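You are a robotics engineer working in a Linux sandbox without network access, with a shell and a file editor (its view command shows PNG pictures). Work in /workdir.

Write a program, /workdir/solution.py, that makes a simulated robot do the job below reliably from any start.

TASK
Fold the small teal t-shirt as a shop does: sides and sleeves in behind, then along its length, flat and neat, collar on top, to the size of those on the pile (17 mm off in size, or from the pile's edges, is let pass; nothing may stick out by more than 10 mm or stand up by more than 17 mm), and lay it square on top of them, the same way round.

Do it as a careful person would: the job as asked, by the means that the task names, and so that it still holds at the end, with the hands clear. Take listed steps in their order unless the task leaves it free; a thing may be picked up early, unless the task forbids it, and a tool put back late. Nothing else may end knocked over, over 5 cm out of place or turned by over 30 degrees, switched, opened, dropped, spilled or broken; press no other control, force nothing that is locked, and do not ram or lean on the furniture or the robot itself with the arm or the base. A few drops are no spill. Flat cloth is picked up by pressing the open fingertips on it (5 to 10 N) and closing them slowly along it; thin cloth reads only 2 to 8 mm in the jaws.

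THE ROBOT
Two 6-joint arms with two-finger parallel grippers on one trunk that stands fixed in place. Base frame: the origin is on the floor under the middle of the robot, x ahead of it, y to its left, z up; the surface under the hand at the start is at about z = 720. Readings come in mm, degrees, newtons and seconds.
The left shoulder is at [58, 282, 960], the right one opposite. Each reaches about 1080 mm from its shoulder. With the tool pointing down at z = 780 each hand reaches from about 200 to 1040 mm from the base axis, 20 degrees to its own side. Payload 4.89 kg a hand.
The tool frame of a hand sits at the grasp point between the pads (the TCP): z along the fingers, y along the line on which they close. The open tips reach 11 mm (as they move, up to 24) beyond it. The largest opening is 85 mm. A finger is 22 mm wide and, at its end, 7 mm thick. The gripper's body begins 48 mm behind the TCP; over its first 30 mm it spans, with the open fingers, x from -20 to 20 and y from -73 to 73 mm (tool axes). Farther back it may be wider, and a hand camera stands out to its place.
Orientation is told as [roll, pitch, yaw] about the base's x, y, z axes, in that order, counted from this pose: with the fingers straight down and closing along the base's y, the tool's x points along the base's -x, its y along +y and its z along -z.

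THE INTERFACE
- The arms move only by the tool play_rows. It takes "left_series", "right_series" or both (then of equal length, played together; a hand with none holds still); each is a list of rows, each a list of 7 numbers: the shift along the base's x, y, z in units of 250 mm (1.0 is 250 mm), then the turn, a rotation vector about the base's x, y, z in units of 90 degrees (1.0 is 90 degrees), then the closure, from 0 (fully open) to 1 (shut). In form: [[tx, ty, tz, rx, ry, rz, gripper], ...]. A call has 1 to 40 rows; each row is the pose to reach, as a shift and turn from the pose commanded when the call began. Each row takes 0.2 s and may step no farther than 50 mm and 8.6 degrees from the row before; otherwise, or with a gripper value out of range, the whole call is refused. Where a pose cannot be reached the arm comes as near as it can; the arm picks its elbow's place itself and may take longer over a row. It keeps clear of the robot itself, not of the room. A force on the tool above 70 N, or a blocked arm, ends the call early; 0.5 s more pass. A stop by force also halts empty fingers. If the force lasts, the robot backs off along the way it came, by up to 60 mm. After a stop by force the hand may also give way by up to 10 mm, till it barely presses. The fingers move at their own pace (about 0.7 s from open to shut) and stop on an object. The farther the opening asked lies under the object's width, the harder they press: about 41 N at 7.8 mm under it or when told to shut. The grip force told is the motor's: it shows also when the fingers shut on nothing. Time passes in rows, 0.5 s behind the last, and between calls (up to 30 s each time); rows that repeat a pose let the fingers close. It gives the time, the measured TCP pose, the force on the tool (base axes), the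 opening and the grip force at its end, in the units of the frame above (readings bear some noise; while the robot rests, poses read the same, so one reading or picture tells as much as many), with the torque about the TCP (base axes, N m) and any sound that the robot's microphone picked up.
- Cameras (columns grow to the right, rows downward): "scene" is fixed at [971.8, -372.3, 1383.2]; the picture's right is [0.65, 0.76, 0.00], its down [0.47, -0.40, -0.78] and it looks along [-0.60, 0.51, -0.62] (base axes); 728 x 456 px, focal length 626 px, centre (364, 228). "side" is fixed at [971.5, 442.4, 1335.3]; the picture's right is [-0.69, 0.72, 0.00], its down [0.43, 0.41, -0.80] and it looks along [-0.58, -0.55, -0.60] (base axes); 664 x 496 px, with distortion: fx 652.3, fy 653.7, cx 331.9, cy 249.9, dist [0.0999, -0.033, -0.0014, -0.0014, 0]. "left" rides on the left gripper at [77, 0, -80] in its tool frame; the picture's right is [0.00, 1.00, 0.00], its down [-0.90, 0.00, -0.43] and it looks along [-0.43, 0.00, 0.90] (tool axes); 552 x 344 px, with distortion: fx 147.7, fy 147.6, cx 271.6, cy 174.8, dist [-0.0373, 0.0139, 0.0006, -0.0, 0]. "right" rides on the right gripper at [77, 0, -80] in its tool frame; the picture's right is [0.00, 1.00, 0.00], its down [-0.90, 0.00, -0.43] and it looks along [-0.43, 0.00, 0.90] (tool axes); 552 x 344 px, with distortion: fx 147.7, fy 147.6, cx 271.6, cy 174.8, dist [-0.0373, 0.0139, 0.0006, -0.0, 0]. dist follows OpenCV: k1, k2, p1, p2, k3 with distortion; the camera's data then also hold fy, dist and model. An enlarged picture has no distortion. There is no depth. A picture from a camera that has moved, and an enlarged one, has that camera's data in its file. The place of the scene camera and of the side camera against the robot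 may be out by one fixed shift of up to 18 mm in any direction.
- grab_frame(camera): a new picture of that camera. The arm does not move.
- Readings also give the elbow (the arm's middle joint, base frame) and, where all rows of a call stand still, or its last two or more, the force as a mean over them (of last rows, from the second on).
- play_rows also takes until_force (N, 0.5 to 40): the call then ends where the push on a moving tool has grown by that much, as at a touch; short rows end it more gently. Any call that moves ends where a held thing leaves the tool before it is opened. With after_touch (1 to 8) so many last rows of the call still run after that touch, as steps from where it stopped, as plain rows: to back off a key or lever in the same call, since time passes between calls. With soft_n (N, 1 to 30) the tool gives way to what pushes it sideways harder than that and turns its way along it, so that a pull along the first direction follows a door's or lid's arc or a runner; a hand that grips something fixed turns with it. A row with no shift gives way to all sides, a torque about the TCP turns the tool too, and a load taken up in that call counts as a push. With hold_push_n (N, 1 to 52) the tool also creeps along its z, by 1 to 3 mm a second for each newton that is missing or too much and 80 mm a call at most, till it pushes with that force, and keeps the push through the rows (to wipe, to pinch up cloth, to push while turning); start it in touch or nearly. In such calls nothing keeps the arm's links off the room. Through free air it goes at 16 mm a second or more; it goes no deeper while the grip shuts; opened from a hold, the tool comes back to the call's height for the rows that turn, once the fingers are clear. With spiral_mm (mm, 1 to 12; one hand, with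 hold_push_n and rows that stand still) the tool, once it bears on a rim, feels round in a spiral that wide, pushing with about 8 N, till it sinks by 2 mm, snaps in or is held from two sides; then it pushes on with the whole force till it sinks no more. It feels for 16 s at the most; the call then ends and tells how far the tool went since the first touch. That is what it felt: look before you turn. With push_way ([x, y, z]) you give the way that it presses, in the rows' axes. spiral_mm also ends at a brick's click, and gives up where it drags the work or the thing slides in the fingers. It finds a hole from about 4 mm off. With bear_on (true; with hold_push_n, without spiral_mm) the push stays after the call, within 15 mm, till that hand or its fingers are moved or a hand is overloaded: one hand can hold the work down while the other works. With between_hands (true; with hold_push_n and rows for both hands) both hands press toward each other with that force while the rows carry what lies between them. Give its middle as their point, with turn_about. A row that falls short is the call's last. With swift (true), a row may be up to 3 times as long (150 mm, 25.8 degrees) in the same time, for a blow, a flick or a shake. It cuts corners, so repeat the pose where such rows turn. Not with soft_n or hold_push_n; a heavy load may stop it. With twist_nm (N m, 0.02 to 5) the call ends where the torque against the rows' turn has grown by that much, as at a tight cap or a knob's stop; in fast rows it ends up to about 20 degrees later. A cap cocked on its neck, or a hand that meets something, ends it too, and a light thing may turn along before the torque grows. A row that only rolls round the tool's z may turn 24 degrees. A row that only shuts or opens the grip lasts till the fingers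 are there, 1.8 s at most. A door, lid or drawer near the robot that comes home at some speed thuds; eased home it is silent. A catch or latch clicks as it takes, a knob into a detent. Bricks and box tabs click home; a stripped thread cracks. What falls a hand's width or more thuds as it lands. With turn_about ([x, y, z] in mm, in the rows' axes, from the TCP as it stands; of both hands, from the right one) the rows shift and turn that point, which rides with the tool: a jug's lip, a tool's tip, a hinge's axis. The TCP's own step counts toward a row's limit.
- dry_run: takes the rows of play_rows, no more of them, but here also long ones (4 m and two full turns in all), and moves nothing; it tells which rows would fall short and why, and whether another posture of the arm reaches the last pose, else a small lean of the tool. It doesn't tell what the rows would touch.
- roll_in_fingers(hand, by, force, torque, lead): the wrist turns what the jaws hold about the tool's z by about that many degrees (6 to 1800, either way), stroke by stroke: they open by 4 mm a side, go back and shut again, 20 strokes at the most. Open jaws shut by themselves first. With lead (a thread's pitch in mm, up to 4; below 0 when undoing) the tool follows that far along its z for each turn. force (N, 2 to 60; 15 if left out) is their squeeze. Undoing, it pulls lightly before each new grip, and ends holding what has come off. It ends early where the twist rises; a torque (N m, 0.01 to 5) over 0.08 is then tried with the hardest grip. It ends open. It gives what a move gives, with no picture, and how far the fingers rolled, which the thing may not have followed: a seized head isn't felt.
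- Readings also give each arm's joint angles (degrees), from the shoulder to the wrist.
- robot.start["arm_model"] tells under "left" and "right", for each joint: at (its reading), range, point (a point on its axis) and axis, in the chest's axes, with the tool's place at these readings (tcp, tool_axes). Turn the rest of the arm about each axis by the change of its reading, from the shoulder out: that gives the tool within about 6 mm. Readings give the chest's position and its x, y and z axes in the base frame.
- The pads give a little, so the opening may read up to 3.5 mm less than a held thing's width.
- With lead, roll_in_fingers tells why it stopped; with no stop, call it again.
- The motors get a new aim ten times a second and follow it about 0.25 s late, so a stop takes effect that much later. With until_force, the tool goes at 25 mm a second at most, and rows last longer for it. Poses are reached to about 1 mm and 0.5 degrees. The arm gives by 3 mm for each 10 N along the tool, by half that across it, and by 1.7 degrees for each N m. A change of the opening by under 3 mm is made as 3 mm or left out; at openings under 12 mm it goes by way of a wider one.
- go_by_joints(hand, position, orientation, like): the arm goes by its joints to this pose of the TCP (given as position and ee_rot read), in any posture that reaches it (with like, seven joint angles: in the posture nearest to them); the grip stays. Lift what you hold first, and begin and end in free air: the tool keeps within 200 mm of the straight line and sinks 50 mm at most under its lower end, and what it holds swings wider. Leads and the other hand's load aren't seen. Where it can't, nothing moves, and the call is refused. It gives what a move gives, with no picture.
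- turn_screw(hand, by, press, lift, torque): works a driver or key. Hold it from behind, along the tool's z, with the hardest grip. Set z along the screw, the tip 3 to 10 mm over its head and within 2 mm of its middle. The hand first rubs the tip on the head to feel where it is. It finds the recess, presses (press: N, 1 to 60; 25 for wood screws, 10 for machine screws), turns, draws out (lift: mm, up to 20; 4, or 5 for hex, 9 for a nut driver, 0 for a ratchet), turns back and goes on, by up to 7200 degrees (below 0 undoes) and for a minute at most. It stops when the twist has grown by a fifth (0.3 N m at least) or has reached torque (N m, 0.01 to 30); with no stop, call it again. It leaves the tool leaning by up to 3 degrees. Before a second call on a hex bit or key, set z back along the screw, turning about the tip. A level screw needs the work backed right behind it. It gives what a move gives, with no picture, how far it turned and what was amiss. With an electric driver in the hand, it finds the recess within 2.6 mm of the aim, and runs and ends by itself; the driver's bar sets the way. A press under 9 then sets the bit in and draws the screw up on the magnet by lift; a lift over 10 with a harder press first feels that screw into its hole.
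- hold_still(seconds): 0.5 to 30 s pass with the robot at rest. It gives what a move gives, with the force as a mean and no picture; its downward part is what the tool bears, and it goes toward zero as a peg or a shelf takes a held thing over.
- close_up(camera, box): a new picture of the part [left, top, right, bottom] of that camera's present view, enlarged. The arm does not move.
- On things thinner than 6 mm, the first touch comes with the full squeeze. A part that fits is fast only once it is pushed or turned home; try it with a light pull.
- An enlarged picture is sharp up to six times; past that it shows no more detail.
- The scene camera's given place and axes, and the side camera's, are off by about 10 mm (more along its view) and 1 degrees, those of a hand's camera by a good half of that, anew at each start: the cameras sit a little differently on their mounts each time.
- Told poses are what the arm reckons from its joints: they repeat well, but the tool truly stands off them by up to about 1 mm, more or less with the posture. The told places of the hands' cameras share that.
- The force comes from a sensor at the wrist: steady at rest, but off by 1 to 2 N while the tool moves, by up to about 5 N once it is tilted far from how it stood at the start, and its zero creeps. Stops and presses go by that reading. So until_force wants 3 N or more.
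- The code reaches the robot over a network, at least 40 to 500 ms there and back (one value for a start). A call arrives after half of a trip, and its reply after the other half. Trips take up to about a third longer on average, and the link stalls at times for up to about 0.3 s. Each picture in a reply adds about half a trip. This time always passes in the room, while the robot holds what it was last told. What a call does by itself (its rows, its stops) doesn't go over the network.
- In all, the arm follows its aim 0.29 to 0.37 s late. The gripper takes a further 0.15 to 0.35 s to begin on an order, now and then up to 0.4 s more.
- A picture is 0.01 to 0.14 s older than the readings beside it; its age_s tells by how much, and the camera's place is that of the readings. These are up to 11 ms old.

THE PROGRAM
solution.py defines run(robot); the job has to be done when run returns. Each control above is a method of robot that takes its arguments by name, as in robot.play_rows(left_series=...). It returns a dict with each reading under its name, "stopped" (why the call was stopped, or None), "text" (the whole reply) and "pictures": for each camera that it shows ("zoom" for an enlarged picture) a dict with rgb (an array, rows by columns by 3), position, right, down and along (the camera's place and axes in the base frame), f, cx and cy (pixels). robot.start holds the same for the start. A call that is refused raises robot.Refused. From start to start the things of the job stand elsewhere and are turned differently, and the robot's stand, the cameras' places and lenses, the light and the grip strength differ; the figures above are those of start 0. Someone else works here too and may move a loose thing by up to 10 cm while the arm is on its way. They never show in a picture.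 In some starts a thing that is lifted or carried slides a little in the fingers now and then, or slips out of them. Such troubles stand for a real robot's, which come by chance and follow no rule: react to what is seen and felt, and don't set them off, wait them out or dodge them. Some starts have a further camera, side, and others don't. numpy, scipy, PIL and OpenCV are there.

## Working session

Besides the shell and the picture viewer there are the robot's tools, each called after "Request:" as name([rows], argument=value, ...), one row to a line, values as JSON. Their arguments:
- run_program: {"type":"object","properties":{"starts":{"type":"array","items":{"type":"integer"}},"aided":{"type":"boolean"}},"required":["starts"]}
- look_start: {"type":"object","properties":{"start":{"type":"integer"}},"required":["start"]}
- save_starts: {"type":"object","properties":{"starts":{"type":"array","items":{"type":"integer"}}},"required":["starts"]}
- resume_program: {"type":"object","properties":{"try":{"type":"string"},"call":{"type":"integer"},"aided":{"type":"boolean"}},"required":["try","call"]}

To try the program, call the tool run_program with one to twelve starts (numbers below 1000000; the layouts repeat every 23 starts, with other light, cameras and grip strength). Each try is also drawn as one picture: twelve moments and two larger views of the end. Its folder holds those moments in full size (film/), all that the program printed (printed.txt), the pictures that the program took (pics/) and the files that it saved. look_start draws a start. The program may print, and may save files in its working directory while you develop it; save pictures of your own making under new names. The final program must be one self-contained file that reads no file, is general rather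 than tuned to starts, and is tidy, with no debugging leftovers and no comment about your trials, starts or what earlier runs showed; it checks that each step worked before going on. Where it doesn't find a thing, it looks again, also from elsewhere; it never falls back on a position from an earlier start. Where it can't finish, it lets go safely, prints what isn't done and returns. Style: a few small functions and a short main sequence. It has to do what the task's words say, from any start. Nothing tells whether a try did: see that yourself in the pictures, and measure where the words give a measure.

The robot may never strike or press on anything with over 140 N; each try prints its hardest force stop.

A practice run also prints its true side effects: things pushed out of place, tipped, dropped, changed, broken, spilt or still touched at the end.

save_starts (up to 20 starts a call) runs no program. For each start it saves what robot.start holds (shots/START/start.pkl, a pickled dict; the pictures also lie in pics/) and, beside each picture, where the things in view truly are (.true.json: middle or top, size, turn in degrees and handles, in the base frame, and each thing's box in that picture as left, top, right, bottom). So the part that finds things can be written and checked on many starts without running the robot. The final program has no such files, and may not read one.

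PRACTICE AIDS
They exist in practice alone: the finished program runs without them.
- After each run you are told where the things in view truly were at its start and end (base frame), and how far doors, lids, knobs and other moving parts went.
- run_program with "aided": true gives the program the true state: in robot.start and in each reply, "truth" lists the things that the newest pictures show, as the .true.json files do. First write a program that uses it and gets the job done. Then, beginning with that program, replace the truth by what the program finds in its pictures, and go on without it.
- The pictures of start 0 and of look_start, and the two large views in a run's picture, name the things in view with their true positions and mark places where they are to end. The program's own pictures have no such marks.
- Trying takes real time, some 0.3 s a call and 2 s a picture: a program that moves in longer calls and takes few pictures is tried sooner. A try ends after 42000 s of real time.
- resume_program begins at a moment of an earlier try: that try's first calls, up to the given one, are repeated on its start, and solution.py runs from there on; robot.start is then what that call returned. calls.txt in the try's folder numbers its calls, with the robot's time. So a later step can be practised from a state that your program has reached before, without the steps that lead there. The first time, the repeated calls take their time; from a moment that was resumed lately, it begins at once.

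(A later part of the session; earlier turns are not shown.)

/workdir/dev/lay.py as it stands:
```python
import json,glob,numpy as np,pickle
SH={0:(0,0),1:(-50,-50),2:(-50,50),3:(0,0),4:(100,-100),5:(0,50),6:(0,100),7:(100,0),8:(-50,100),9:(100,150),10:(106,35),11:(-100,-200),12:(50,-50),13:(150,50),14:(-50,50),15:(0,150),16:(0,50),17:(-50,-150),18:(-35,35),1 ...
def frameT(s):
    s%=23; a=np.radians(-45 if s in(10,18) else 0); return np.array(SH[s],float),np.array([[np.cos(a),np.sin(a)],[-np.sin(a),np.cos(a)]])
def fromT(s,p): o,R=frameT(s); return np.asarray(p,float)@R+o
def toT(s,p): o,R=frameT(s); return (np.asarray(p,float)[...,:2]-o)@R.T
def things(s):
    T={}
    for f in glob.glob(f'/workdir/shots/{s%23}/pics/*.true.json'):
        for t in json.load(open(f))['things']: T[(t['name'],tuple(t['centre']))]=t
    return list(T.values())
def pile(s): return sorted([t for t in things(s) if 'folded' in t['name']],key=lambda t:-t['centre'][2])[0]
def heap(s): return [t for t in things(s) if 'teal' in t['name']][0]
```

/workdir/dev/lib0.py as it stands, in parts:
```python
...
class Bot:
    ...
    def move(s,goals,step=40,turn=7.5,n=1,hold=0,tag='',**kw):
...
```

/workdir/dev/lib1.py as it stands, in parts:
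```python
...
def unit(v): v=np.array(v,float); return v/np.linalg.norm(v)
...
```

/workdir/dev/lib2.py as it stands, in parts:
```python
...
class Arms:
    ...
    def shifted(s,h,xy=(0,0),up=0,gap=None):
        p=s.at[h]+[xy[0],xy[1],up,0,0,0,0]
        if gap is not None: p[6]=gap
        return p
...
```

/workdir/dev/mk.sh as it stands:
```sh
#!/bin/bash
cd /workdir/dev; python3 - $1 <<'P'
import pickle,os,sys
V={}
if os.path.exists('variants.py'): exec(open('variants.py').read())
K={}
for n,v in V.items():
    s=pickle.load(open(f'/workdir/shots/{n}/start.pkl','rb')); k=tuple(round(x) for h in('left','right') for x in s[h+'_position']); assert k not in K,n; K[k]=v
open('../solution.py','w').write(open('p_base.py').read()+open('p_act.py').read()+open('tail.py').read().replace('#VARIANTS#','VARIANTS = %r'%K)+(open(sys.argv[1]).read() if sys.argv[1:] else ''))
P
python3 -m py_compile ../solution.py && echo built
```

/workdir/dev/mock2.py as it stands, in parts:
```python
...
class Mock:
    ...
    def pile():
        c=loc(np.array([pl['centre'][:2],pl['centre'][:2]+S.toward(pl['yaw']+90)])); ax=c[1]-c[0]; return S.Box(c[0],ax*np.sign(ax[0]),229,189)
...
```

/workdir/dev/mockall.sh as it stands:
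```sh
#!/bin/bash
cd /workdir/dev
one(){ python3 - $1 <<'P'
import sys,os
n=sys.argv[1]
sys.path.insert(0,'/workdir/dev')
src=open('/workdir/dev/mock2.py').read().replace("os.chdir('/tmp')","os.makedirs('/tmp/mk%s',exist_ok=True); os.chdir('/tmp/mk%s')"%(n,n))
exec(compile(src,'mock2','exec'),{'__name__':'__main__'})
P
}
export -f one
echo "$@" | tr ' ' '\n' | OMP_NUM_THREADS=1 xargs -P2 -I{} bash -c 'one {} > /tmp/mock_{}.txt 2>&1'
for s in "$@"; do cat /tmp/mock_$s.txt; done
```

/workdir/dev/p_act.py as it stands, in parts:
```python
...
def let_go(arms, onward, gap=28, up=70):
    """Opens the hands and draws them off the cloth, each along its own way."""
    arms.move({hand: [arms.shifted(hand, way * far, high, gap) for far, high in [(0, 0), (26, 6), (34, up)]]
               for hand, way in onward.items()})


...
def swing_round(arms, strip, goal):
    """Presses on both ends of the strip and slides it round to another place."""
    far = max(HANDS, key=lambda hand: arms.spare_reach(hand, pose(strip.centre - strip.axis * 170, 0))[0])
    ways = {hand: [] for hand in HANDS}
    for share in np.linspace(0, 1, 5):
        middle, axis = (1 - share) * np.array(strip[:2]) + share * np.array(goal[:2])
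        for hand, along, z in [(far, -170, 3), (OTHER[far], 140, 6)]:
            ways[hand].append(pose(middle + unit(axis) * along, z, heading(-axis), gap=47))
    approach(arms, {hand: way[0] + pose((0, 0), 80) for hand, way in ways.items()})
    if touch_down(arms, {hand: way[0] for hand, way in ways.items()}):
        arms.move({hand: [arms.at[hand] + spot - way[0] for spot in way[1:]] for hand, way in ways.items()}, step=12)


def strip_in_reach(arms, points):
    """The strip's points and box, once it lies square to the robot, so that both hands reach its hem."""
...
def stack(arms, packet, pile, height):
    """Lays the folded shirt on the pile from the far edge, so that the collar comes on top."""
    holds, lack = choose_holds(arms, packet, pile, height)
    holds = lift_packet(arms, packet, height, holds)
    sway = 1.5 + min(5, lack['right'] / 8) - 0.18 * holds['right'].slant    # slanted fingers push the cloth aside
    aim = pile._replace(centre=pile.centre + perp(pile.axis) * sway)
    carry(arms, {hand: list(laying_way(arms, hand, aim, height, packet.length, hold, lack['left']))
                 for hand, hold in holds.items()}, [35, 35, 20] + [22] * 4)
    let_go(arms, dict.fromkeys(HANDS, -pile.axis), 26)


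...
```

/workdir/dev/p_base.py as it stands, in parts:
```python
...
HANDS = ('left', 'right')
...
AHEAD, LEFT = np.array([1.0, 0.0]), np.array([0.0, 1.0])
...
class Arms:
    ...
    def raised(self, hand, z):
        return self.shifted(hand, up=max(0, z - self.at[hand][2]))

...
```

```bash
cd /workdir; ls; cat dev/mock2.py
```

```text
__pycache__
dev
pics
runs
shots
solution.py
start0
import sys,os,pickle,numpy as np,cv2,importlib.util
from scipy.spatial.transform import Rotation as Rot
import lay
os.chdir('/tmp')
class Refused(Exception): pass
SD={'left':1,'right':-1}
def links(hand,tcp,M):
    back=M[:,2]; s=SD[hand]; base=np.array([60,420*s,960.]); wrist=tcp+242*back; d=wrist-base
    a=np.arctan2(d[1],d[0])+s*np.arcsin(min(1,134/np.hypot(d[0],d[1])))
    f=np.array([np.cos(a),np.sin(a),0]); across=np.array([-np.sin(a),np.cos(a),0]); link=np.cross(across,back); link/=np.linalg.norm(link)
    w2=wrist-100*link; w1=w2+s*127*across; u,v=(w1-base)@f,w1[2]-960; D=np.hypot(u,v)
    b=np.arctan2(v,u)+np.arccos(np.clip((425**2+D*D-392**2)/(2*425*D),-1,1)); el=base+425*(np.cos(b)*f+[0,0,np.sin(b)]); inn=-s*across
    j6=np.degrees(np.arctan2(-link@M[:,1],link@M[:,0]))
    return [(base+138*inn,el+138*inn),(el,el+160*inn),(el+7*inn,w1),(w1,w2+20*inn),(w2-20*link,wrist),(wrist+20*back,tcp+100*back),(tcp+100*back,tcp+20*back),(tcp+100*back,tcp+85*back-80*M[:,0])],817-D,j6,D
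RAD=np.array([62,66,52,50,48,45,28,18])
def pts(L): t=np.linspace(0,1,10)[:,None]; return np.array([a+(b-a)*t for a,b in L])
class Mock:
    Refused=Refused
    def __init__(s,n):
        s.n=n; s.start=pickle.load(open(f'/workdir/shots/{n%23}/start.pkl','rb')); s.t=0; s.k=0; s.warn=[]
        s.p={h:np.array(s.start[h+'_position'],float) for h in SD}; s.R={h:Rot.from_euler('xyz',s.start[h+'_ee_rot'],degrees=True) for h in SD}; s.g={h:0 for h in SD}
    def rep(s,text=''):
        r={'t':s.t,'stopped':None,'text':text,'pictures':{'zoom':{}}}
        for h in s.p: r.update({h+'_position':s.p[h].tolist(),h+'_ee_rot':s.R[h].as_euler('xyz',degrees=True).tolist(),h+'_force':[0,0,5*(s.p[h][2]<760)],h+'_grip_width':round(max(3,85*(1-s.g[h])),1)})
        return r
    def go(s,S,dry,kw):
        p0=dict(s.p); R0=dict(s.R); p=dict(p0); R=dict(R0); n=len(next(iter(S.values()))); W={}
        assert n<=40 and all(len(v)==n for v in S.values())
        def w(k,v,i): W[k]=min(W.get(k,(1e9,)),(round(v),i))
        for i in range(n if 'until_force' not in kw else min(n,5 if len(S)==2 else 11)):
            for h,v in S.items():
                q=p0[h]+np.array(v[i][:3])*250; Q=Rot.from_rotvec(np.array(v[i][3:6])*np.pi/2)*R0[h]
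                if np.linalg.norm(q-p[h])>50 or np.degrees((Q*R[h].inv()).magnitude())>8.6 or not 0<=v[i][6]<=1: w('REFUSED',0,i)
                p[h],R[h]=q,Q
                if not dry: s.g[h]=v[i][6]
            L={h:links(h,p[h],R[h].as_matrix()) for h in SD}; P={h:pts(L[h][0]) for h in SD}
            for h in S:
                if L[h][1]<1: w('short '+h,L[h][1],i)
                if L[h][3]<125: w('short near '+h,L[h][3],i)
                if abs(L[h][2])>172: w('J6 '+h,-abs(L[h][2]),i)
                T=lay.toT(s.n,P[h]); c=np.where(T[...,0]>385-RAD[:,None],T[...,1]+560-RAD[:,None],1e3)
                if c.min()<20: w(f'wall {h} {c.min(1).argmin()}',c.min(),i)
                c=P[h][3:,:,0]-130-RAD[3:,None]+1e3*(np.abs(P[h][3:,:,1])>300)
                if c.min()<20: w('chest '+h,c.min(),i)
            D=np.linalg.norm(P['left'][:,None,:,None]-P['right'][None,:,None,:],axis=4).min((2,3))-RAD[:,None]-RAD[None]
            if D.min()<18: w('arms%d%d'%np.unravel_index(D.argmin(),D.shape),D.min(),i)
        if not dry:
            s.p,s.R=p,R; s.t+=n*.2+.5
            if W:
                import inspect
                s.warn.append((s.k,'>'.join(f.function for f in inspect.stack()[3:8][::-1] if f.function not in('move','carry','run','_run','g','call','<lambda>','carried','laid','turned')),W))
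        return W
    def play_rows(s,left_series=None,right_series=None,**kw):
        s.k+=1; s.go({h:v for h,v in(('left',left_series),('right',right_series)) if v},False,kw); return dict(s.rep(),stopped='force' if 'until_force' in kw else None)
    def dry_run(s,left_series=None,right_series=None):
        s.k+=1; W=s.go({h:v for h,v in(('left',left_series),('right',right_series)) if v},True,{})
        return s.rep('short' if any(k.startswith(('short','chest')) or k.startswith('arms') and v[0]<5 for k,v in W.items()) else '')
    def close_up(s,camera,box): s.k+=1; return s.rep()
    def grab_frame(s,camera): s.k+=1; return dict(s.rep(),pictures={camera:{}})
    def hold_still(s,seconds): s.k+=1; return s.rep()
OUT=np.array([(158,0),(158,250),(198,242),(243,325),(125,385),(50,425),(0,415)],float); OUT=np.vstack([OUT,(OUT*[-1,1])[::-1][1:]])
def fill(poly,res=2):
    lo=poly.min(0)-4; m=np.zeros(((np.ptp(poly,axis=0)+8)/res).astype(int)[::-1],np.uint8); cv2.fillPoly(m,[((poly-lo)/res).round().astype(np.int32)],1)
    return np.argwhere(m)[:,::-1]*res+lo
TPL=fill(OUT)
def setup(n):
    spec=importlib.util.spec_from_file_location('sol','/workdir/solution.py'); S=importlib.util.module_from_spec(spec); spec.loader.exec_module(S)
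    m=Mock(n); hp=lay.heap(n); pl=lay.pile(n); st={'pts':fill(np.array(hp['corners'])[:,:2]),'lays':0}
    A=lambda:S._ARMS[0]
    loc=lambda p:A().local(np.c_[p,np.zeros(len(p))])[:,:2]
    glo=lambda p:(A().turn.apply(np.c_[p,np.zeros(len(p))])+A().origin)[:,:2]
    def shirt_points(arms,picture,z=6,centre=(250,0),half=(480,640),res=2):
        p=loc(st['pts']); p=p[(np.abs(p-centre)<half).all(1)]; return p if len(p)>50 else None
    def find_edge(arms,pictures,heap):
        h=lay.toT(n,glo(heap[None])[0]); e=loc(np.array([lay.fromT(n,(430,h[1])),lay.fromT(n,(530,h[1]))])); return e[0],S.heading(e[1]-e[0])
    def pile():
        c=loc(np.array([pl['centre'][:2],pl['centre'][:2]+S.toward(pl['yaw']+90)])); ax=c[1]-c[0]; return S.Box(c[0],ax*np.sign(ax[0]),229,189)
    S.shirt_points=shirt_points; S.shirt_in=lambda arms,P,z,**w:(shirt_points(arms,None,z,**w),len(P)>int(os.environ.get('CUT',0))); S.find_edge=find_edge; S.calibrate=lambda *a:None; S.pile_points=lambda *a:[pile().centre[None]]; S.pile_box=lambda *a:pile(); S.shows_print=lambda *a:False; S.lies_flat=lambda *a:True; S.lies_smooth=lambda *a:True; S.check_result=lambda *a:None; S.hem_corners=lambda *a:None; S.open_hem=lambda points,outward:{h:S.extreme(points,outward+S.LEFT*SD[h]*.8) for h in SD}
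    S.pile_height=lambda *a:62
    S.table_end=lambda arms,*a:loc(np.array([lay.fromT(n,(600,-480))]))[0,1]
    S.left_bound=lambda arms,*a:loc(np.array([lay.fromT(n,(600,404))]))[0,1]
    def wrap(name,f):
        g0=getattr(S,name); setattr(S,name,lambda *a,**k:f(g0,*a,**k))
    def laid(f,arms,*a,**k):
        r=f(arms,*a,**k); st['lays']+=1; st['lane']=a[1][1]; x=arms.at['left'][0]
        st['pts']=glo(np.c_[x+10-TPL[:,1]*1.035,TPL[:,0]+a[1][1]] if abs(arms.at['left'][3]-arms.at['right'][3])<90 else np.c_[x-255+TPL[:,1]*.75,TPL[:,0]]); return r
    wrap('hang_and_lay',laid)
    def turned(f,arms,targets,*a,**k):
        h=list(targets)[0]; a0=np.mean([arms.at[h][:2] for h in targets],0); b=np.mean([t[:2] for t in targets.values()],0); r=f(arms,targets,*a,**k); p=loc(st['pts'])
        nrm=np.array([0,SD[h]]) if len(targets)==1 else st.get('axis',np.array([1,0])); d=p@nrm-(93+SD[h]*st['lane'] if len(targets)==1 else (a0+b)@nrm/2)
        if len(targets)==1 and a0[0]>250: d=d*(p[:,0]>a0[0]-60)
        st['pts']=glo(p-2*np.maximum(d,0)[:,None]*nrm); return r
    wrap('turn_over',turned)
    def slid(f,arms,p,h,shift):
        pl['centre']=np.array(pl['centre'],float); pl['centre'][:2]=glo((p.centre+shift)[None])[0]; return f(arms,p,h,shift)
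    wrap('slide_pile',slid)
    def swung(f,arms,strip,goal):
        p=loc(st['pts'])-strip.centre; st['pts']=glo(goal.centre+np.outer(p@strip.axis,goal.axis)+np.outer(p@S.perp(strip.axis),S.perp(goal.axis))); st['axis']=-goal.axis; return f(arms,strip,goal)
    wrap('swing_round',swung)
    if os.environ.get('TUNE'): S.TUNE.update(eval(os.environ['TUNE']))
    return S,m,st,loc
if __name__=='__main__':
    for n in map(int,sys.argv[1:]):
        if os.path.exists('log.txt'): os.remove('log.txt')
        S,m,st,loc=setup(n); S.run(m); log=open('log.txt').read()
        print('==',n,'t %.0f calls %d'%(m.t,m.k),'origin',lay.toT(n,S._ARMS[0].origin).round(),'packet',np.ptp(loc(st['pts']),axis=0).round(),[l[5:] for l in log.split('\n') if 'hem_place' in l or '= hold' in l or 'PRINT' in l],log[log.index('Traceback'):][-250:].replace('\n',' ') if 'Traceback' in log else '')
        for w in m.warn: print('  ',*w)
```

```bash
cd /workdir/dev; python3 - <<'P'
s=open('p_act.py').read()
s=s.replace("""for hand, way in ways.items()}, step=12)
""","""for hand, way in ways.items()}, step=12)
    arms.move({hand: [arms.raised(hand, 60), arms.shifted(hand, unit((arms.base[hand] - at[:3])[:2]) * 150, 120)]
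               for hand, at in arms.at.items()})
""")
s=s.replace("""    let_go(arms, dict.fromkeys(HANDS, -pile.axis), 26)
""","""    let_go(arms, dict.fromkeys(HANDS, -pile.axis), 26, 8)
    arms.move({'left': [arms.shifted('left', LEFT * 50, 70)], 'right': [arms.shifted('right', up=70)]})
""")
open('p_act.py','w').write(s)
P
./mk.sh; time ./mockall.sh 18 13 9 0
```

```text
built
== 18 t 289 calls 161 origin [430. 134.] packet [279. 279.] ['hem_place (410, 0)', 'hold 5 3 0 -26 78 65', 'hold 5 3 0 -26 78 23'] 
   24 hang_and_lay {'chest right': (16, 10)}
   25 open_up>hang_and_lay {'chest right': (15, 2)}
   31 hang_and_lay {'chest right': (18, 0)}
   40 hang_and_lay {'chest right': (18, 16)}
   41 lay_out>hang_and_lay {'chest right': (14, 1)}
   64 hang_and_lay {'chest right': (15, 6)}
   65 lay_out>hang_and_lay {'chest right': (14, 4)}
   71 hang_and_lay {'chest right': (14, 0)}
   93 fold_sides>fold_side>fold_side>let_go {'arms30': (15, 4)}
== 13 t 262 calls 142 origin [430. 134.] packet [232. 186.] ['hem_place (390, -90)', 'hold -16 45 21 -26 66 0', 'hold -16 45 9 -26 66 0'] 
   126 stack>stack {'arms53': (13, 32)}
   129 stack>stack>let_go {'arms53': (10, 2)}
== 9 t 272 calls 143 origin [430. 125.] packet [231. 186.] ['hem_place (390, -90)', 'hold -10 45 23 -24 66 0', 'hold -10 45 6 -20 66 0'] 
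   132 pat>pat {'wall right 1': (13, 22)}
   133 pat>pat>approach {'wall right 1': (15, 0)}
   136 pat>pat {'wall right 1': (11, 36)}
   137 pat>pat {'wall right 1': (11, 4)}
   138 pat>pat>approach {'wall right 1': (10, 1)}
== 0 t 242 calls 134 origin [430. 108.] packet [229. 186.] ['hem_place (450, -10)', 'hold -1 45 0 -14 66 0', 'hold -1 45 0 -14 66 0'] 
real	0m11.483s
user	0m21.445s
sys	0m0.298s
```

Request:
save_starts(starts=[1021,1025,996,1003,992,1000])

```text
shots/1021: start.pkl, pics/000_scene.true.json, pics/000_right.true.json, pics/000_left.true.json, pics/000_side.true.json
shots/1025: start.pkl, pics/000_scene.true.json, pics/000_right.true.json, pics/000_left.true.json, pics/000_side.true.json
shots/996: start.pkl, pics/000_scene.true.json, pics/000_right.true.json, pics/000_left.true.json, pics/000_side.true.json
shots/1003: start.pkl, pics/000_scene.true.json, pics/000_right.true.json, pics/000_left.true.json, pics/000_side.true.json
shots/992: start.pkl, pics/000_scene.true.json, pics/000_right.true.json, pics/000_left.true.json, pics/000_side.true.json
shots/1000: start.pkl, pics/000_scene.true.json, pics/000_right.true.json, pics/000_left.true.json, pics/000_side.true.json
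```

```bash
cd /workdir/dev; cat > variants.py <<'E'
V={1021:dict(press=1),1025:dict(press=1),996:dict(press=1),1003:dict(press=1),992:dict(one=1),1000:dict(one=1,press=1)}
E
./mk.sh; TUNE="dict(press=1,one=1)" ./mockall.sh 3 11; TUNE="dict(press=1)" ./mockall.sh 7 14 13; cp p_act.py p_act_029.py; cp p_base.py p_base_029.py; cp tail.py tail_029.py
```

```text
built
== 3 t 254 calls 138 origin [430.  94.] packet [229. 186.] ['hem_place (450, 0)', 'hold -4 45 0 -14 66 0'] 
== 11 t 260 calls 155 origin [430. 134.] packet [229. 186.] ['hem_place (480, 0)', 'hold 5 45 0 -29 78 49'] 
   125 fold>fold_length>let_go {'chest right': (15, 2)}
   126 fold_length>look>view_from>approach {'chest right': (18, 0)}
== 7 t 264 calls 138 origin [430. 134.] packet [232. 186.] ['hem_place (410, -10)', 'hold 5 45 0 -14 66 0', 'hold 5 45 0 -14 66 0'] 
== 14 t 259 calls 143 origin [430. 113.] packet [229. 186.] ['hem_place (470, -10)', 'hold -10 45 0 -20 66 0', 'hold -10 45 0 -20 66 0'] 
   118 fold>fold_length>let_go {'chest left': (17, 1)}
   119 fold_length>look>view_from>approach {'chest left': (17, 0)}
== 13 t 280 calls 146 origin [430. 134.] packet [232. 186.] ['hem_place (390, -90)', 'hold -16 45 21 -26 66 0', 'hold -16 45 9 -26 66 0'] 
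   130 stack>stack {'arms53': (13, 32)}
   133 stack>stack>let_go {'arms53': (10, 2)}
```

Request:
run_program(starts=[1007,1030,1053,998,1021,1002,1025,996,1003,1009,992,1000], aided=true)

```text
start 1007: the program ran to its end; ended at 360 s after 159 calls; force stops 0; side effects: none; picture: runs/030_start1007/film.png
truly, at the start (base frame, mm): small teal t-shirt middle [471.0, -440.0, 746.0], its own corners (two of the hem, then the upper outer ends) [[472.0, -459.0, 721.0], [510.0, -404.0, 721.0], [533.0, -369.0, 725.0], [432.0, -531.0, 721.0]], the middle of its top edge [575.0, -391.0, 721.0], 24% lying open; folded t-shirt middle [316.0, -627.0, 772.0], turned -134.0 degrees; folded t-shirt middle [318.0, -627.0, 751.0], turned -133.0 degrees; folded t-shirt middle [316.0, -635.0, 730.0], turned -135.0 degrees; raised panel middle [658.0, 14.0, 729.0], turned -135.0 degrees; raised panel middle [723.0, -51.0, 729.0], turned -135.0 degrees; walnut peg middle [759.0, -160.0, 737.0], turned -135.0 degrees; walnut peg middle [795.0, -195.0, 737.0], turned -135.0 degrees; peg holder middle [810.0, -145.0, 729.0], turned -135.0 degrees
truly, at the end (base frame, mm): small teal t-shirt middle [284.0, -566.0, 795.0], its own corners (two of the hem, then the upper outer ends) [[372.0, -594.0, 787.0], [331.0, -637.0, 794.0], [312.0, -609.0, 795.0], [290.0, -637.0, 805.0]], the middle of its top edge [362.0, -650.0, 784.0], 27% lying open; folded t-shirt middle [307.0, -588.0, 772.0], turned -134.0 degrees; folded t-shirt middle [309.0, -588.0, 751.0], turned -133.0 degrees; walnut peg middle [792.0, -127.0, 737.0], turned -135.0 degrees; walnut peg middle [860.0, -130.0, 737.0], turned -135.0 degrees; walnut peg middle [827.0, -162.0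, 737.0], turned -135.0 degrees; folded t-shirt middle [306.0, -596.0, 730.0], turned -135.0 degrees; walnut peg middle [759.0, -160.0, 737.0], turned -135.0 degrees; peg holder middle [810.0, -145.0, 729.0], turned -135.0 degrees; walnut peg middle [795.0, -195.0, 737.0], turned -135.0 degrees; raised panel middle [723.0, -51.0, 729.0], turned -135.0 degrees; raised panel middle [658.0, 14.0, 729.0], turned -135.0 degrees

start 1030: the program ran to its end; ended at 378 s after 159 calls; force stops 0; side effects: none; picture: runs/030_start1030/film.png
truly, at the start (base frame, mm): small teal t-shirt middle [471.0, -440.0, 746.0], its own corners (two of the hem, then the upper outer ends) [[472.0, -459.0, 721.0], [510.0, -404.0, 721.0], [533.0, -369.0, 725.0], [432.0, -531.0, 721.0]], the middle of its top edge [575.0, -391.0, 721.0], 24% lying open; folded t-shirt middle [316.0, -627.0, 772.0], turned -134.0 degrees; folded t-shirt middle [318.0, -627.0, 751.0], turned -133.0 degrees; folded t-shirt middle [316.0, -635.0, 730.0], turned -135.0 degrees; raised panel middle [658.0, 14.0, 729.0], turned -135.0 degrees; raised panel middle [723.0, -51.0, 729.0], turned -135.0 degrees; walnut peg middle [759.0, -160.0, 737.0], turned -135.0 degrees; walnut peg middle [795.0, -195.0, 737.0], turned -135.0 degrees; peg holder middle [810.0, -145.0, 729.0], turned -135.0 degrees
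truly, at the end (base frame, mm): small teal t-shirt middle [296.0, -569.0, 794.0], its own corners (two of the hem, then the upper outer ends) [[417.0, -604.0, 787.0], [333.0, -655.0, 787.0], [335.0, -607.0, 793.0], [337.0, -641.0, 790.0]], the middle of its top edge [370.0, -649.0, 784.0], 27% lying open; folded t-shirt middle [307.0, -588.0, 772.0], turned -134.0 degrees; folded t-shirt middle [309.0, -588.0, 751.0], turned -133.0 degrees; walnut peg middle [792.0, -127.0, 737.0], turned -135.0 degrees; walnut peg middle [860.0, -130.0, 737.0], turned -135.0 degrees; walnut peg middle [827.0, -162.0, 737.0], turned -135.0 degrees; walnut peg middle [759.0, -160.0, 737.0], turned -135.0 degrees; folded t-shirt middle [306.0, -596.0, 730.0], turned -135.0 degrees; peg holder middle [810.0, -145.0, 729.0], turned -135.0 degrees; walnut peg middle [795.0, -195.0, 737.0], turned -135.0 degrees; raised panel middle [723.0, -51.0, 729.0], turned -135.0 degrees; raised panel middle [658.0, 14.0, 729.0], turned -135.0 degrees

start 1053: the program ran to its end; ended at 370 s after 159 calls; force stops 0; side effects: none; picture: runs/030_start1053/film.png
truly, at the start (base frame, mm): small teal t-shirt middle [471.0, -440.0, 746.0], its own corners (two of the hem, then the upper outer ends) [[472.0, -459.0, 721.0], [510.0, -404.0, 721.0], [533.0, -369.0, 725.0], [432.0, -531.0, 721.0]], the middle of its top edge [575.0, -391.0, 721.0], 24% lying open; folded t-shirt middle [316.0, -627.0, 772.0], turned -134.0 degrees; folded t-shirt middle [318.0, -627.0, 751.0], turned -133.0 degrees; folded t-shirt middle [316.0, -635.0, 730.0], turned -135.0 degrees; raised panel middle [658.0, 14.0, 729.0], turned -135.0 degrees; raised panel middle [723.0, -51.0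, 729.0], turned -135.0 degrees; walnut peg middle [759.0, -160.0, 737.0], turned -135.0 degrees; walnut peg middle [795.0, -195.0, 737.0], turned -135.0 degrees; peg holder middle [810.0, -145.0, 729.0], turned -135.0 degrees
truly, at the end (base frame, mm): small teal t-shirt middle [283.0, -575.0, 794.0], its own corners (two of the hem, then the upper outer ends) [[378.0, -614.0, 785.0], [317.0, -636.0, 792.0], [297.0, -627.0, 793.0], [300.0, -653.0, 799.0]], the middle of its top edge [347.0, -667.0, 784.0], 28% lying open; folded t-shirt middle [307.0, -588.0, 772.0], turned -134.0 degrees; folded t-shirt middle [309.0, -588.0, 751.0], turned -133.0 degrees; walnut peg middle [825.0, -94.0, 737.0], turned -135.0 degrees; walnut peg middle [792.0, -127.0, 737.0], turned -135.0 degrees; walnut peg middle [860.0, -130.0, 737.0], turned -135.0 degrees; walnut peg middle [827.0, -162.0, 737.0], turned -135.0 degrees; folded t-shirt middle [307.0, -596.0, 730.0], turned -135.0 degrees; walnut peg middle [759.0, -160.0, 737.0], turned -135.0 degrees; peg holder middle [810.0, -145.0, 729.0], turned -135.0 degrees; walnut peg middle [795.0, -195.0, 737.0], turned -135.0 degrees; raised panel middle [723.0, -51.0, 729.0], turned -135.0 degrees

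start 998: the program ran to its end; ended at 423 s after 162 calls; force stops 0; side effects: none; picture: runs/030_start998/film.png
truly, at the start (base frame, mm): small teal t-shirt middle [805.0, 252.0, 746.0], its own corners (two of the hem, then the upper outer ends) [[819.0, 239.0, 721.0], [811.0, 306.0, 721.0], [805.0, 347.0, 725.0], [836.0, 158.0, 721.0]], the middle of its top edge [851.0, 358.0, 721.0], 24% lying open; raised panel middle [605.0, 625.0, 729.0], turned -90.0 degrees; raised panel middle [697.0, 625.0, 729.0], turned -90.0 degrees; folded t-shirt middle [824.0, -130.0, 772.0], turned -79.0 degrees; walnut peg middle [800.0, 574.0, 737.0], turned -90.0 degrees; folded t-shirt middle [824.0, -125.0, 751.0], turned -78.0 degrees; walnut peg middle [800.0, 620.0, 737.0], turned -90.0 degrees; folded t-shirt middle [831.0, -130.0, 730.0], turned -81.0 degrees
truly, at the end (base frame, mm): small teal t-shirt middle [817.0, -113.0, 793.0], its own corners (two of the hem, then the upper outer ends) [[910.0, -70.0, 787.0], [914.0, -128.0, 786.0], [853.0, -57.0, 791.0], [871.0, -165.0, 798.0]], the middle of its top edge [926.0, -76.0, 784.0], 27% lying open; folded t-shirt middle [824.0, -113.0, 772.0], turned -79.0 degrees; folded t-shirt middle [824.0, -108.0, 751.0], turned -78.0 degrees; folded t-shirt middle [832.0, -112.0, 730.0], turned -81.0 degrees; walnut peg middle [850.0, 620.0, 737.0], turned -90.0 degrees; walnut peg middle [800.0, 574.0, 737.0], turned -90.0 degrees; peg holder middle [825.0, 620.0, 729.0], turned -90.0 degrees; walnut peg middle [850.0, 574.0, 737.0], turned -90.0 degrees; raised panel middle [605.0, 625.0, 729.0], turned -90.0 degrees

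start 1021: the program ran to its end; ended at 394 s after 160 calls; force stops 0; side effects: none; picture: runs/030_start1021/film.png
truly, at the start (base frame, mm): small teal t-shirt middle [805.0, 252.0, 746.0], its own corners (two of the hem, then the upper outer ends) [[819.0, 239.0, 721.0], [811.0, 306.0, 721.0], [805.0, 347.0, 725.0], [836.0, 158.0, 721.0]], the middle of its top edge [851.0, 358.0, 721.0], 24% lying open; walnut peg middle [800.0, 574.0, 737.0], turned -90.0 degrees; raised panel middle [697.0, 625.0, 729.0], turned -90.0 degrees; raised panel middle [605.0, 625.0, 729.0], turned -90.0 degrees; walnut peg middle [800.0, 620.0, 737.0], turned -90.0 degrees; peg holder middle [825.0, 620.0, 729.0], turned -90.0 degrees; walnut peg middle [850.0, 620.0, 737.0], turned -90.0 degrees; walnut peg middle [800.0, 666.0, 737.0], turned -90.0 degrees; walnut peg middle [850.0, 666.0, 737.0], turned -90.0 degrees; folded t-shirt middle [824.0, -130.0, 772.0], turned -79.0 degrees; folded t-shirt middle [824.0, -125.0, 751.0], turned -78.0 degrees; folded t-shirt middle [831.0, -130.0, 730.0], turned -81.0 degrees
truly, at the end (base frame, mm): small teal t-shirt middle [821.0, -112.0, 794.0], its own corners (two of the hem, then the upper outer ends) [[904.0, -61.0, 787.0], [904.0, -155.0, 786.0], [886.0, -95.0, 783.0], [892.0, -131.0, 788.0]], the middle of its top edge [939.0, -84.0, 782.0], 28% lying open; folded t-shirt middle [826.0, -108.0, 772.0], turned -79.0 degrees; folded t-shirt middle [826.0, -103.0, 751.0], turned -78.0 degrees; walnut peg middle [850.0, 620.0, 737.0], turned -90.0 degrees; walnut peg middle [800.0, 574.0, 737.0], turned -90.0 degrees; folded t-shirt middle [833.0, -107.0, 730.0], turned -81.0 degrees; peg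 holder middle [825.0, 620.0, 729.0], turned -90.0 degrees; walnut peg middle [850.0, 574.0, 737.0], turned -90.0 degrees

start 1002: the program ran to its end; ended at 312 s after 142 calls; force stops 0; side effects: none; picture: runs/030_start1002/film.png
truly, at the start (base frame, mm): small teal t-shirt middle [784.0, 91.0, 746.0], its own corners (two of the hem, then the upper outer ends) [[801.0, 82.0, 721.0], [775.0, 144.0, 721.0], [758.0, 182.0, 725.0], [840.0, 9.0, 721.0]], the middle of its top edge [799.0, 205.0, 721.0], 24% lying open; folded t-shirt middle [807.0, -228.0, 772.0], turned -59.0 degrees; raised panel middle [655.0, 525.0, 729.0], turned -90.0 degrees; folded t-shirt middle [805.0, -233.0, 751.0], turned -58.0 degrees; raised panel middle [747.0, 525.0, 729.0], turned -90.0 degrees; folded t-shirt middle [814.0, -235.0, 730.0], turned -61.0 degrees; walnut peg middle [850.0, 474.0, 737.0], turned -90.0 degrees; walnut peg middle [850.0, 520.0, 737.0], turned -90.0 degrees
truly, at the end (base frame, mm): small teal t-shirt middle [799.0, -230.0, 794.0], its own corners (two of the hem, then the upper outer ends) [[855.0, -135.0, 787.0], [898.0, -223.0, 787.0], [829.0, -175.0, 790.0], [865.0, -241.0, 802.0]], the middle of its top edge [898.0, -172.0, 784.0], 29% lying open; folded t-shirt middle [807.0, -228.0, 772.0], turned -59.0 degrees; folded t-shirt middle [805.0, -233.0, 751.0], turned -58.0 degrees; walnut peg middle [850.0, 520.0, 737.0], turned -90.0 degrees; walnut peg middle [900.0, 566.0, 737.0], turned -90.0 degrees; walnut peg middle [900.0, 520.0, 737.0], turned -90.0 degrees; folded t-shirt middle [814.0, -235.0, 730.0], turned -61.0 degrees; walnut peg middle [850.0, 474.0, 737.0], turned -90.0 degrees; peg holder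 middle [875.0, 520.0, 729.0], turned -90.0 degrees; walnut peg middle [900.0, 474.0, 737.0], turned -90.0 degrees; raised panel middle [747.0, 525.0, 729.0], turned -90.0 degrees; raised panel middle [655.0, 525.0, 729.0], turned -90.0 degrees

start 1025: the program ran to its end; ended at 329 s after 148 calls; force stops 0; side effects: none; picture: runs/030_start1025/film.png
truly, at the start (base frame, mm): small teal t-shirt middle [784.0, 91.0, 746.0], its own corners (two of the hem, then the upper outer ends) [[801.0, 82.0, 721.0], [775.0, 144.0, 721.0], [758.0, 182.0, 725.0], [840.0, 9.0, 721.0]], the middle of its top edge [799.0, 205.0, 721.0], 24% lying open; raised panel middle [655.0, 525.0, 729.0], turned -90.0 degrees; folded t-shirt middle [807.0, -228.0, 772.0], turned -59.0 degrees; folded t-shirt middle [805.0, -233.0, 751.0], turned -58.0 degrees; raised panel middle [747.0, 525.0, 729.0], turned -90.0 degrees; folded t-shirt middle [814.0, -235.0, 730.0], turned -61.0 degrees; walnut peg middle [850.0, 474.0, 737.0], turned -90.0 degrees; walnut peg middle [850.0, 520.0, 737.0], turned -90.0 degrees
truly, at the end (base frame, mm): small teal t-shirt middle [798.0, -231.0, 793.0], its own corners (two of the hem, then the upper outer ends) [[863.0, -140.0, 789.0], [908.0, -245.0, 786.0], [810.0, -185.0, 795.0], [859.0, -251.0, 804.0]], the middle of its top edge [888.0, -165.0, 785.0], 28% lying open; folded t-shirt middle [807.0, -228.0, 772.0], turned -59.0 degrees; folded t-shirt middle [805.0, -233.0, 751.0], turned -58.0 degrees; walnut peg middle [850.0, 566.0, 737.0], turned -90.0 degrees; walnut peg middle [850.0, 520.0, 737.0], turned -90.0 degrees; walnut peg middle [900.0, 566.0, 737.0], turned -90.0 degrees; folded t-shirt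 middle [814.0, -235.0, 730.0], turned -61.0 degrees; walnut peg middle [900.0, 520.0, 737.0], turned -90.0 degrees; walnut peg middle [850.0, 474.0, 737.0], turned -90.0 degrees; peg holder middle [875.0, 520.0, 729.0], turned -90.0 degrees; walnut peg middle [900.0, 474.0, 737.0], turned -90.0 degrees; raised panel middle [747.0, 525.0, 729.0], turned -90.0 degrees; raised panel middle [655.0, 525.0, 729.0], turned -90.0 degrees

start 996: the program ran to its end; ended at 357 s after 161 calls; force stops 0; side effects: none; picture: runs/030_start996/film.png
truly, at the start (base frame, mm): small teal t-shirt middle [811.0, 45.0, 746.0], its own corners (two of the hem, then the upper outer ends) [[828.0, 36.0, 721.0], [802.0, 98.0, 721.0], [785.0, 137.0, 725.0], [866.0, -37.0, 721.0]], the middle of its top edge [827.0, 159.0, 721.0], 24% lying open; raised panel middle [697.0, 475.0, 729.0], turned -90.0 degrees; walnut peg middle [800.0, 424.0, 737.0], turned -90.0 degrees; walnut peg middle [800.0, 470.0, 737.0], turned -90.0 degrees; raised panel middle [605.0, 475.0, 729.0], turned -90.0 degrees; walnut peg middle [800.0, 516.0, 737.0], turned -90.0 degrees; walnut peg middle [850.0, 424.0, 737.0], turned -90.0 degrees; peg holder middle [825.0, 470.0, 729.0], turned -90.0 degrees; walnut peg middle [850.0, 470.0, 737.0], turned -90.0 degrees; walnut peg middle [850.0, 516.0, 737.0], turned -90.0 degrees; folded t-shirt middle [842.0, -223.0, 772.0], turned -81.0 degrees; folded t-shirt middle [842.0, -218.0, 751.0], turned -80.0 degrees; folded t-shirt middle [849.0, -222.0, 730.0], turned -83.0 degrees
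truly, at the end (base frame, mm): small teal t-shirt middle [831.0, -224.0, 793.0], its own corners (two of the hem, then the upper outer ends) [[914.0, -155.0, 788.0], [923.0, -250.0, 789.0], [891.0, -232.0, 791.0], [890.0, -172.0, 790.0]], the middle of its top edge [943.0, -217.0, 784.0], 28% lying open; folded t-shirt middle [842.0, -223.0, 772.0], turned -81.0 degrees; folded t-shirt middle [836.0, -232.0, 751.0], turned -84.0 degrees; walnut peg middle [800.0, 516.0, 737.0], turned -90.0 degrees; walnut peg middle [800.0, 470.0, 737.0], turned -90.0 degrees; walnut peg middle [850.0, 516.0, 737.0], turned -90.0 degrees; walnut peg middle [850.0, 470.0, 737.0], turned -90.0 degrees; walnut peg middle [800.0, 424.0, 737.0], turned -90.0 degrees; folded t-shirt middle [842.0, -239.0, 730.0], turned -86.0 degrees; peg holder middle [825.0, 470.0, 729.0], turned -90.0 degrees; walnut peg middle [850.0, 424.0, 737.0], turned -90.0 degrees; raised panel middle [697.0, 475.0, 729.0], turned -90.0 degrees; raised panel middle [605.0, 475.0, 729.0], turned -90.0 degrees

start 1003: the program ran to its end; ended at 328 s after 143 calls; force stops 0; side effects: none; picture: runs/030_start1003/film.png
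truly, at the start (base frame, mm): small teal t-shirt middle [685.0, 25.0, 746.0], its own corners (two of the hem, then the upper outer ends) [[704.0, 21.0, 721.0], [662.0, 73.0, 721.0], [636.0, 106.0, 725.0], [761.0, -39.0, 721.0]], the middle of its top edge [670.0, 139.0, 721.0], 24% lying open; walnut peg middle [650.0, 474.0, 737.0], turned -90.0 degrees; walnut peg middle [700.0, 474.0, 737.0], turned -90.0 degrees; walnut peg middle [650.0, 520.0, 737.0], turned -90.0 degrees; folded t-shirt middle [573.0, -240.0, 772.0], turned -80.0 degrees; walnut peg middle [700.0, 520.0, 737.0], turned -90.0 degrees; peg holder middle [675.0, 520.0, 729.0], turned -90.0 degrees; walnut peg middle [650.0, 566.0, 737.0], turned -90.0 degrees; raised panel middle [547.0, 525.0, 729.0], turned -90.0 degrees; folded t-shirt middle [574.0, -235.0, 751.0], turned -79.0 degrees; walnut peg middle [700.0, 566.0, 737.0], turned -90.0 degrees; folded t-shirt middle [581.0, -240.0, 730.0], turned -82.0 degrees; raised panel middle [455.0, 525.0, 729.0], turned -90.0 degrees
truly, at the end (base frame, mm): small teal t-shirt middle [568.0, -248.0, 794.0], its own corners (two of the hem, then the upper outer ends) [[663.0, -194.0, 789.0], [653.0, -264.0, 788.0], [642.0, -257.0, 792.0], [619.0, -298.0, 801.0]], the middle of its top edge [682.0, -217.0, 784.0], 27% lying open; folded t-shirt middle [573.0, -240.0, 772.0], turned -80.0 degrees; folded t-shirt middle [574.0, -235.0, 751.0], turned -79.0 degrees; walnut peg middle [650.0, 520.0, 737.0], turned -90.0 degrees; walnut peg middle [700.0, 566.0, 737.0], turned -90.0 degrees; walnut peg middle [650.0, 474.0, 737.0], turned -90.0 degrees; walnut peg middle [700.0, 520.0, 737.0], turned -90.0 degrees; folded t-shirt middle [581.0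, -240.0, 730.0], turned -82.0 degrees; walnut peg middle [700.0, 474.0, 737.0], turned -90.0 degrees; peg holder middle [675.0, 520.0, 729.0], turned -90.0 degrees; raised panel middle [547.0, 525.0, 729.0], turned -90.0 degrees

start 1009: the program ran to its end; ended at 312 s after 147 calls; force stops 0; side effects: none; picture: runs/030_start1009/film.png
truly, at the start (base frame, mm): small teal t-shirt middle [731.0, 65.0, 746.0], its own corners (two of the hem, then the upper outer ends) [[750.0, 61.0, 721.0], [708.0, 113.0, 721.0], [682.0, 146.0, 725.0], [807.0, 1.0, 721.0]], the middle of its top edge [715.0, 179.0, 721.0], 24% lying open; folded t-shirt middle [767.0, -172.0, 772.0], turned -102.0 degrees; folded t-shirt middle [764.0, -179.0, 751.0], turned -101.0 degrees; folded t-shirt middle [769.0, -184.0, 730.0], turned -103.0 degrees; walnut peg middle [800.0, 474.0, 737.0], turned -90.0 degrees; raised panel middle [605.0, 525.0, 729.0], turned -90.0 degrees; raised panel middle [697.0, 525.0, 729.0], turned -90.0 degrees; walnut peg middle [800.0, 520.0, 737.0], turned -90.0 degrees; walnut peg middle [850.0, 474.0, 737.0], turned -90.0 degrees
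truly, at the end (base frame, mm): small teal t-shirt middle [755.0, -174.0, 795.0], its own corners (two of the hem, then the upper outer ends) [[849.0, -171.0, 785.0], [787.0, -217.0, 788.0], [814.0, -196.0, 783.0], [799.0, -219.0, 797.0]], the middle of its top edge [876.0, -194.0, 784.0], 27% lying open; folded t-shirt middle [767.0, -172.0, 772.0], turned -102.0 degrees; folded t-shirt middle [764.0, -179.0, 751.0], turned -101.0 degrees; walnut peg middle [800.0, 566.0, 737.0], turned -90.0 degrees; walnut peg middle [800.0, 520.0, 737.0], turned -90.0 degrees; walnut peg middle [850.0, 566.0, 737.0], turned -90.0 degrees; folded t-shirt middle [769.0, -184.0, 730.0], turned -103.0 degrees; walnut peg middle [850.0, 520.0, 737.0], turned -90.0 degrees; walnut peg middle [800.0, 474.0, 737.0], turned -90.0 degrees; peg holder middle [825.0, 520.0, 729.0], turned -90.0 degrees; walnut peg middle [850.0, 474.0, 737.0], turned -90.0 degrees; raised panel middle [697.0, 525.0, 729.0], turned -90.0 degrees; raised panel middle [605.0, 525.0, 729.0], turned -90.0 degrees

start 992: the program ran to its end; ended at 305 s after 141 calls; force stops 0; side effects: none; picture: runs/030_start992/film.png
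truly, at the start (base frame, mm): small teal t-shirt middle [656.0, 61.0, 746.0], its own corners (two of the hem, then the upper outer ends) [[673.0, 55.0, 721.0], [638.0, 112.0, 721.0], [616.0, 147.0, 725.0], [723.0, -11.0, 721.0]], the middle of its top edge [653.0, 176.0, 721.0], 24% lying open; walnut peg middle [700.0, 424.0, 737.0], turned -90.0 degrees; walnut peg middle [750.0, 424.0, 737.0], turned -90.0 degrees; walnut peg middle [700.0, 470.0, 737.0], turned -90.0 degrees; walnut peg middle [750.0, 470.0, 737.0], turned -90.0 degrees; raised panel middle [597.0, 475.0, 729.0], turned -90.0 degrees; peg holder middle [725.0, 470.0, 729.0], turned -90.0 degrees; walnut peg middle [700.0, 516.0, 737.0], turned -90.0 degrees; walnut peg middle [750.0, 516.0, 737.0], turned -90.0 degrees; folded t-shirt middle [639.0, -298.0, 772.0], turned -94.0 degrees; raised panel middle [505.0, 475.0, 729.0], turned -90.0 degrees; folded t-shirt middle [638.0, -300.0, 751.0], turned -93.0 degrees; folded t-shirt middle [643.0, -308.0, 730.0], turned -96.0 degrees
truly, at the end (base frame, mm): small teal t-shirt middle [629.0, -295.0, 795.0], its own corners (two of the hem, then the upper outer ends) [[716.0, -271.0, 786.0], [708.0, -302.0, 787.0], [681.0, -227.0, 798.0], [667.0, -374.0, 792.0]], the middle of its top edge [746.0, -310.0, 784.0], 26% lying open; folded t-shirt middle [639.0, -298.0, 772.0], turned -94.0 degrees; folded t-shirt middle [638.0, -300.0, 751.0], turned -93.0 degrees; walnut peg middle [700.0, 470.0, 737.0], turned -90.0 degrees; walnut peg middle [700.0, 516.0, 737.0], turned -90.0 degrees; walnut peg middle [700.0, 424.0, 737.0], turned -90.0 degrees; walnut peg middle [750.0, 470.0, 737.0], turned -90.0 degrees; walnut peg middle [750.0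, 516.0, 737.0], turned -90.0 degrees; walnut peg middle [750.0, 424.0, 737.0], turned -90.0 degrees; folded t-shirt middle [643.0, -308.0, 730.0], turned -96.0 degrees; peg holder middle [725.0, 470.0, 729.0], turned -90.0 degrees; raised panel middle [597.0, 475.0, 729.0], turned -90.0 degrees; raised panel middle [505.0, 475.0, 729.0], turned -90.0 degrees

start 1000: the program ran to its end; ended at 307 s after 149 calls; force stops 0; side effects: none; picture: runs/030_start1000/film.png
truly, at the start (base frame, mm): small teal t-shirt middle [598.0, -149.0, 746.0], its own corners (two of the hem, then the upper outer ends) [[612.0, -162.0, 721.0], [604.0, -95.0, 721.0], [599.0, -54.0, 725.0], [628.0, -243.0, 721.0]], the middle of its top edge [645.0, -43.0, 721.0], 24% lying open; folded t-shirt middle [663.0, -503.0, 772.0], turned -95.0 degrees; folded t-shirt middle [662.0, -506.0, 751.0], turned -94.0 degrees; folded t-shirt middle [667.0, -514.0, 730.0], turned -97.0 degrees; walnut peg middle [600.0, 224.0, 737.0], turned -90.0 degrees; walnut peg middle [650.0, 224.0, 737.0], turned -90.0 degrees; walnut peg middle [600.0, 270.0, 737.0], turned -90.0 degrees; walnut peg middle [650.0, 270.0, 737.0], turned -90.0 degrees; peg holder middle [625.0, 270.0, 729.0], turned -90.0 degrees; walnut peg middle [600.0, 316.0, 737.0], turned -90.0 degrees; walnut peg middle [650.0, 316.0, 737.0], turned -90.0 degrees; raised panel middle [497.0, 275.0, 729.0], turned -90.0 degrees; raised panel middle [405.0, 275.0, 729.0], turned -90.0 degrees
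truly, at the end (base frame, mm): small teal t-shirt middle [631.0, -473.0, 794.0], its own corners (two of the hem, then the upper outer ends) [[729.0, -479.0, 789.0], [720.0, -504.0, 789.0], [680.0, -427.0, 792.0], [672.0, -491.0, 798.0]], the middle of its top edge [744.0, -485.0, 784.0], 26% lying open; folded t-shirt middle [642.0, -469.0, 772.0], turned -95.0 degrees; folded t-shirt middle [640.0, -473.0, 751.0], turned -94.0 degrees; walnut peg middle [600.0, 270.0, 737.0], turned -90.0 degrees; walnut peg middle [650.0, 316.0, 737.0], turned -90.0 degrees; walnut peg middle [650.0, 270.0, 737.0], turned -90.0 degrees; walnut peg middle [600.0, 224.0, 737.0], turned -90.0 degrees; folded t-shirt middle [646.0, -481.0, 730.0], turned -97.0 degrees; peg holder middle [625.0, 270.0, 729.0], turned -90.0 degrees; walnut peg middle [650.0, 224.0, 737.0], turned -90.0 degrees; raised panel middle [497.0, 275.0, 729.0], turned -90.0 degrees
```

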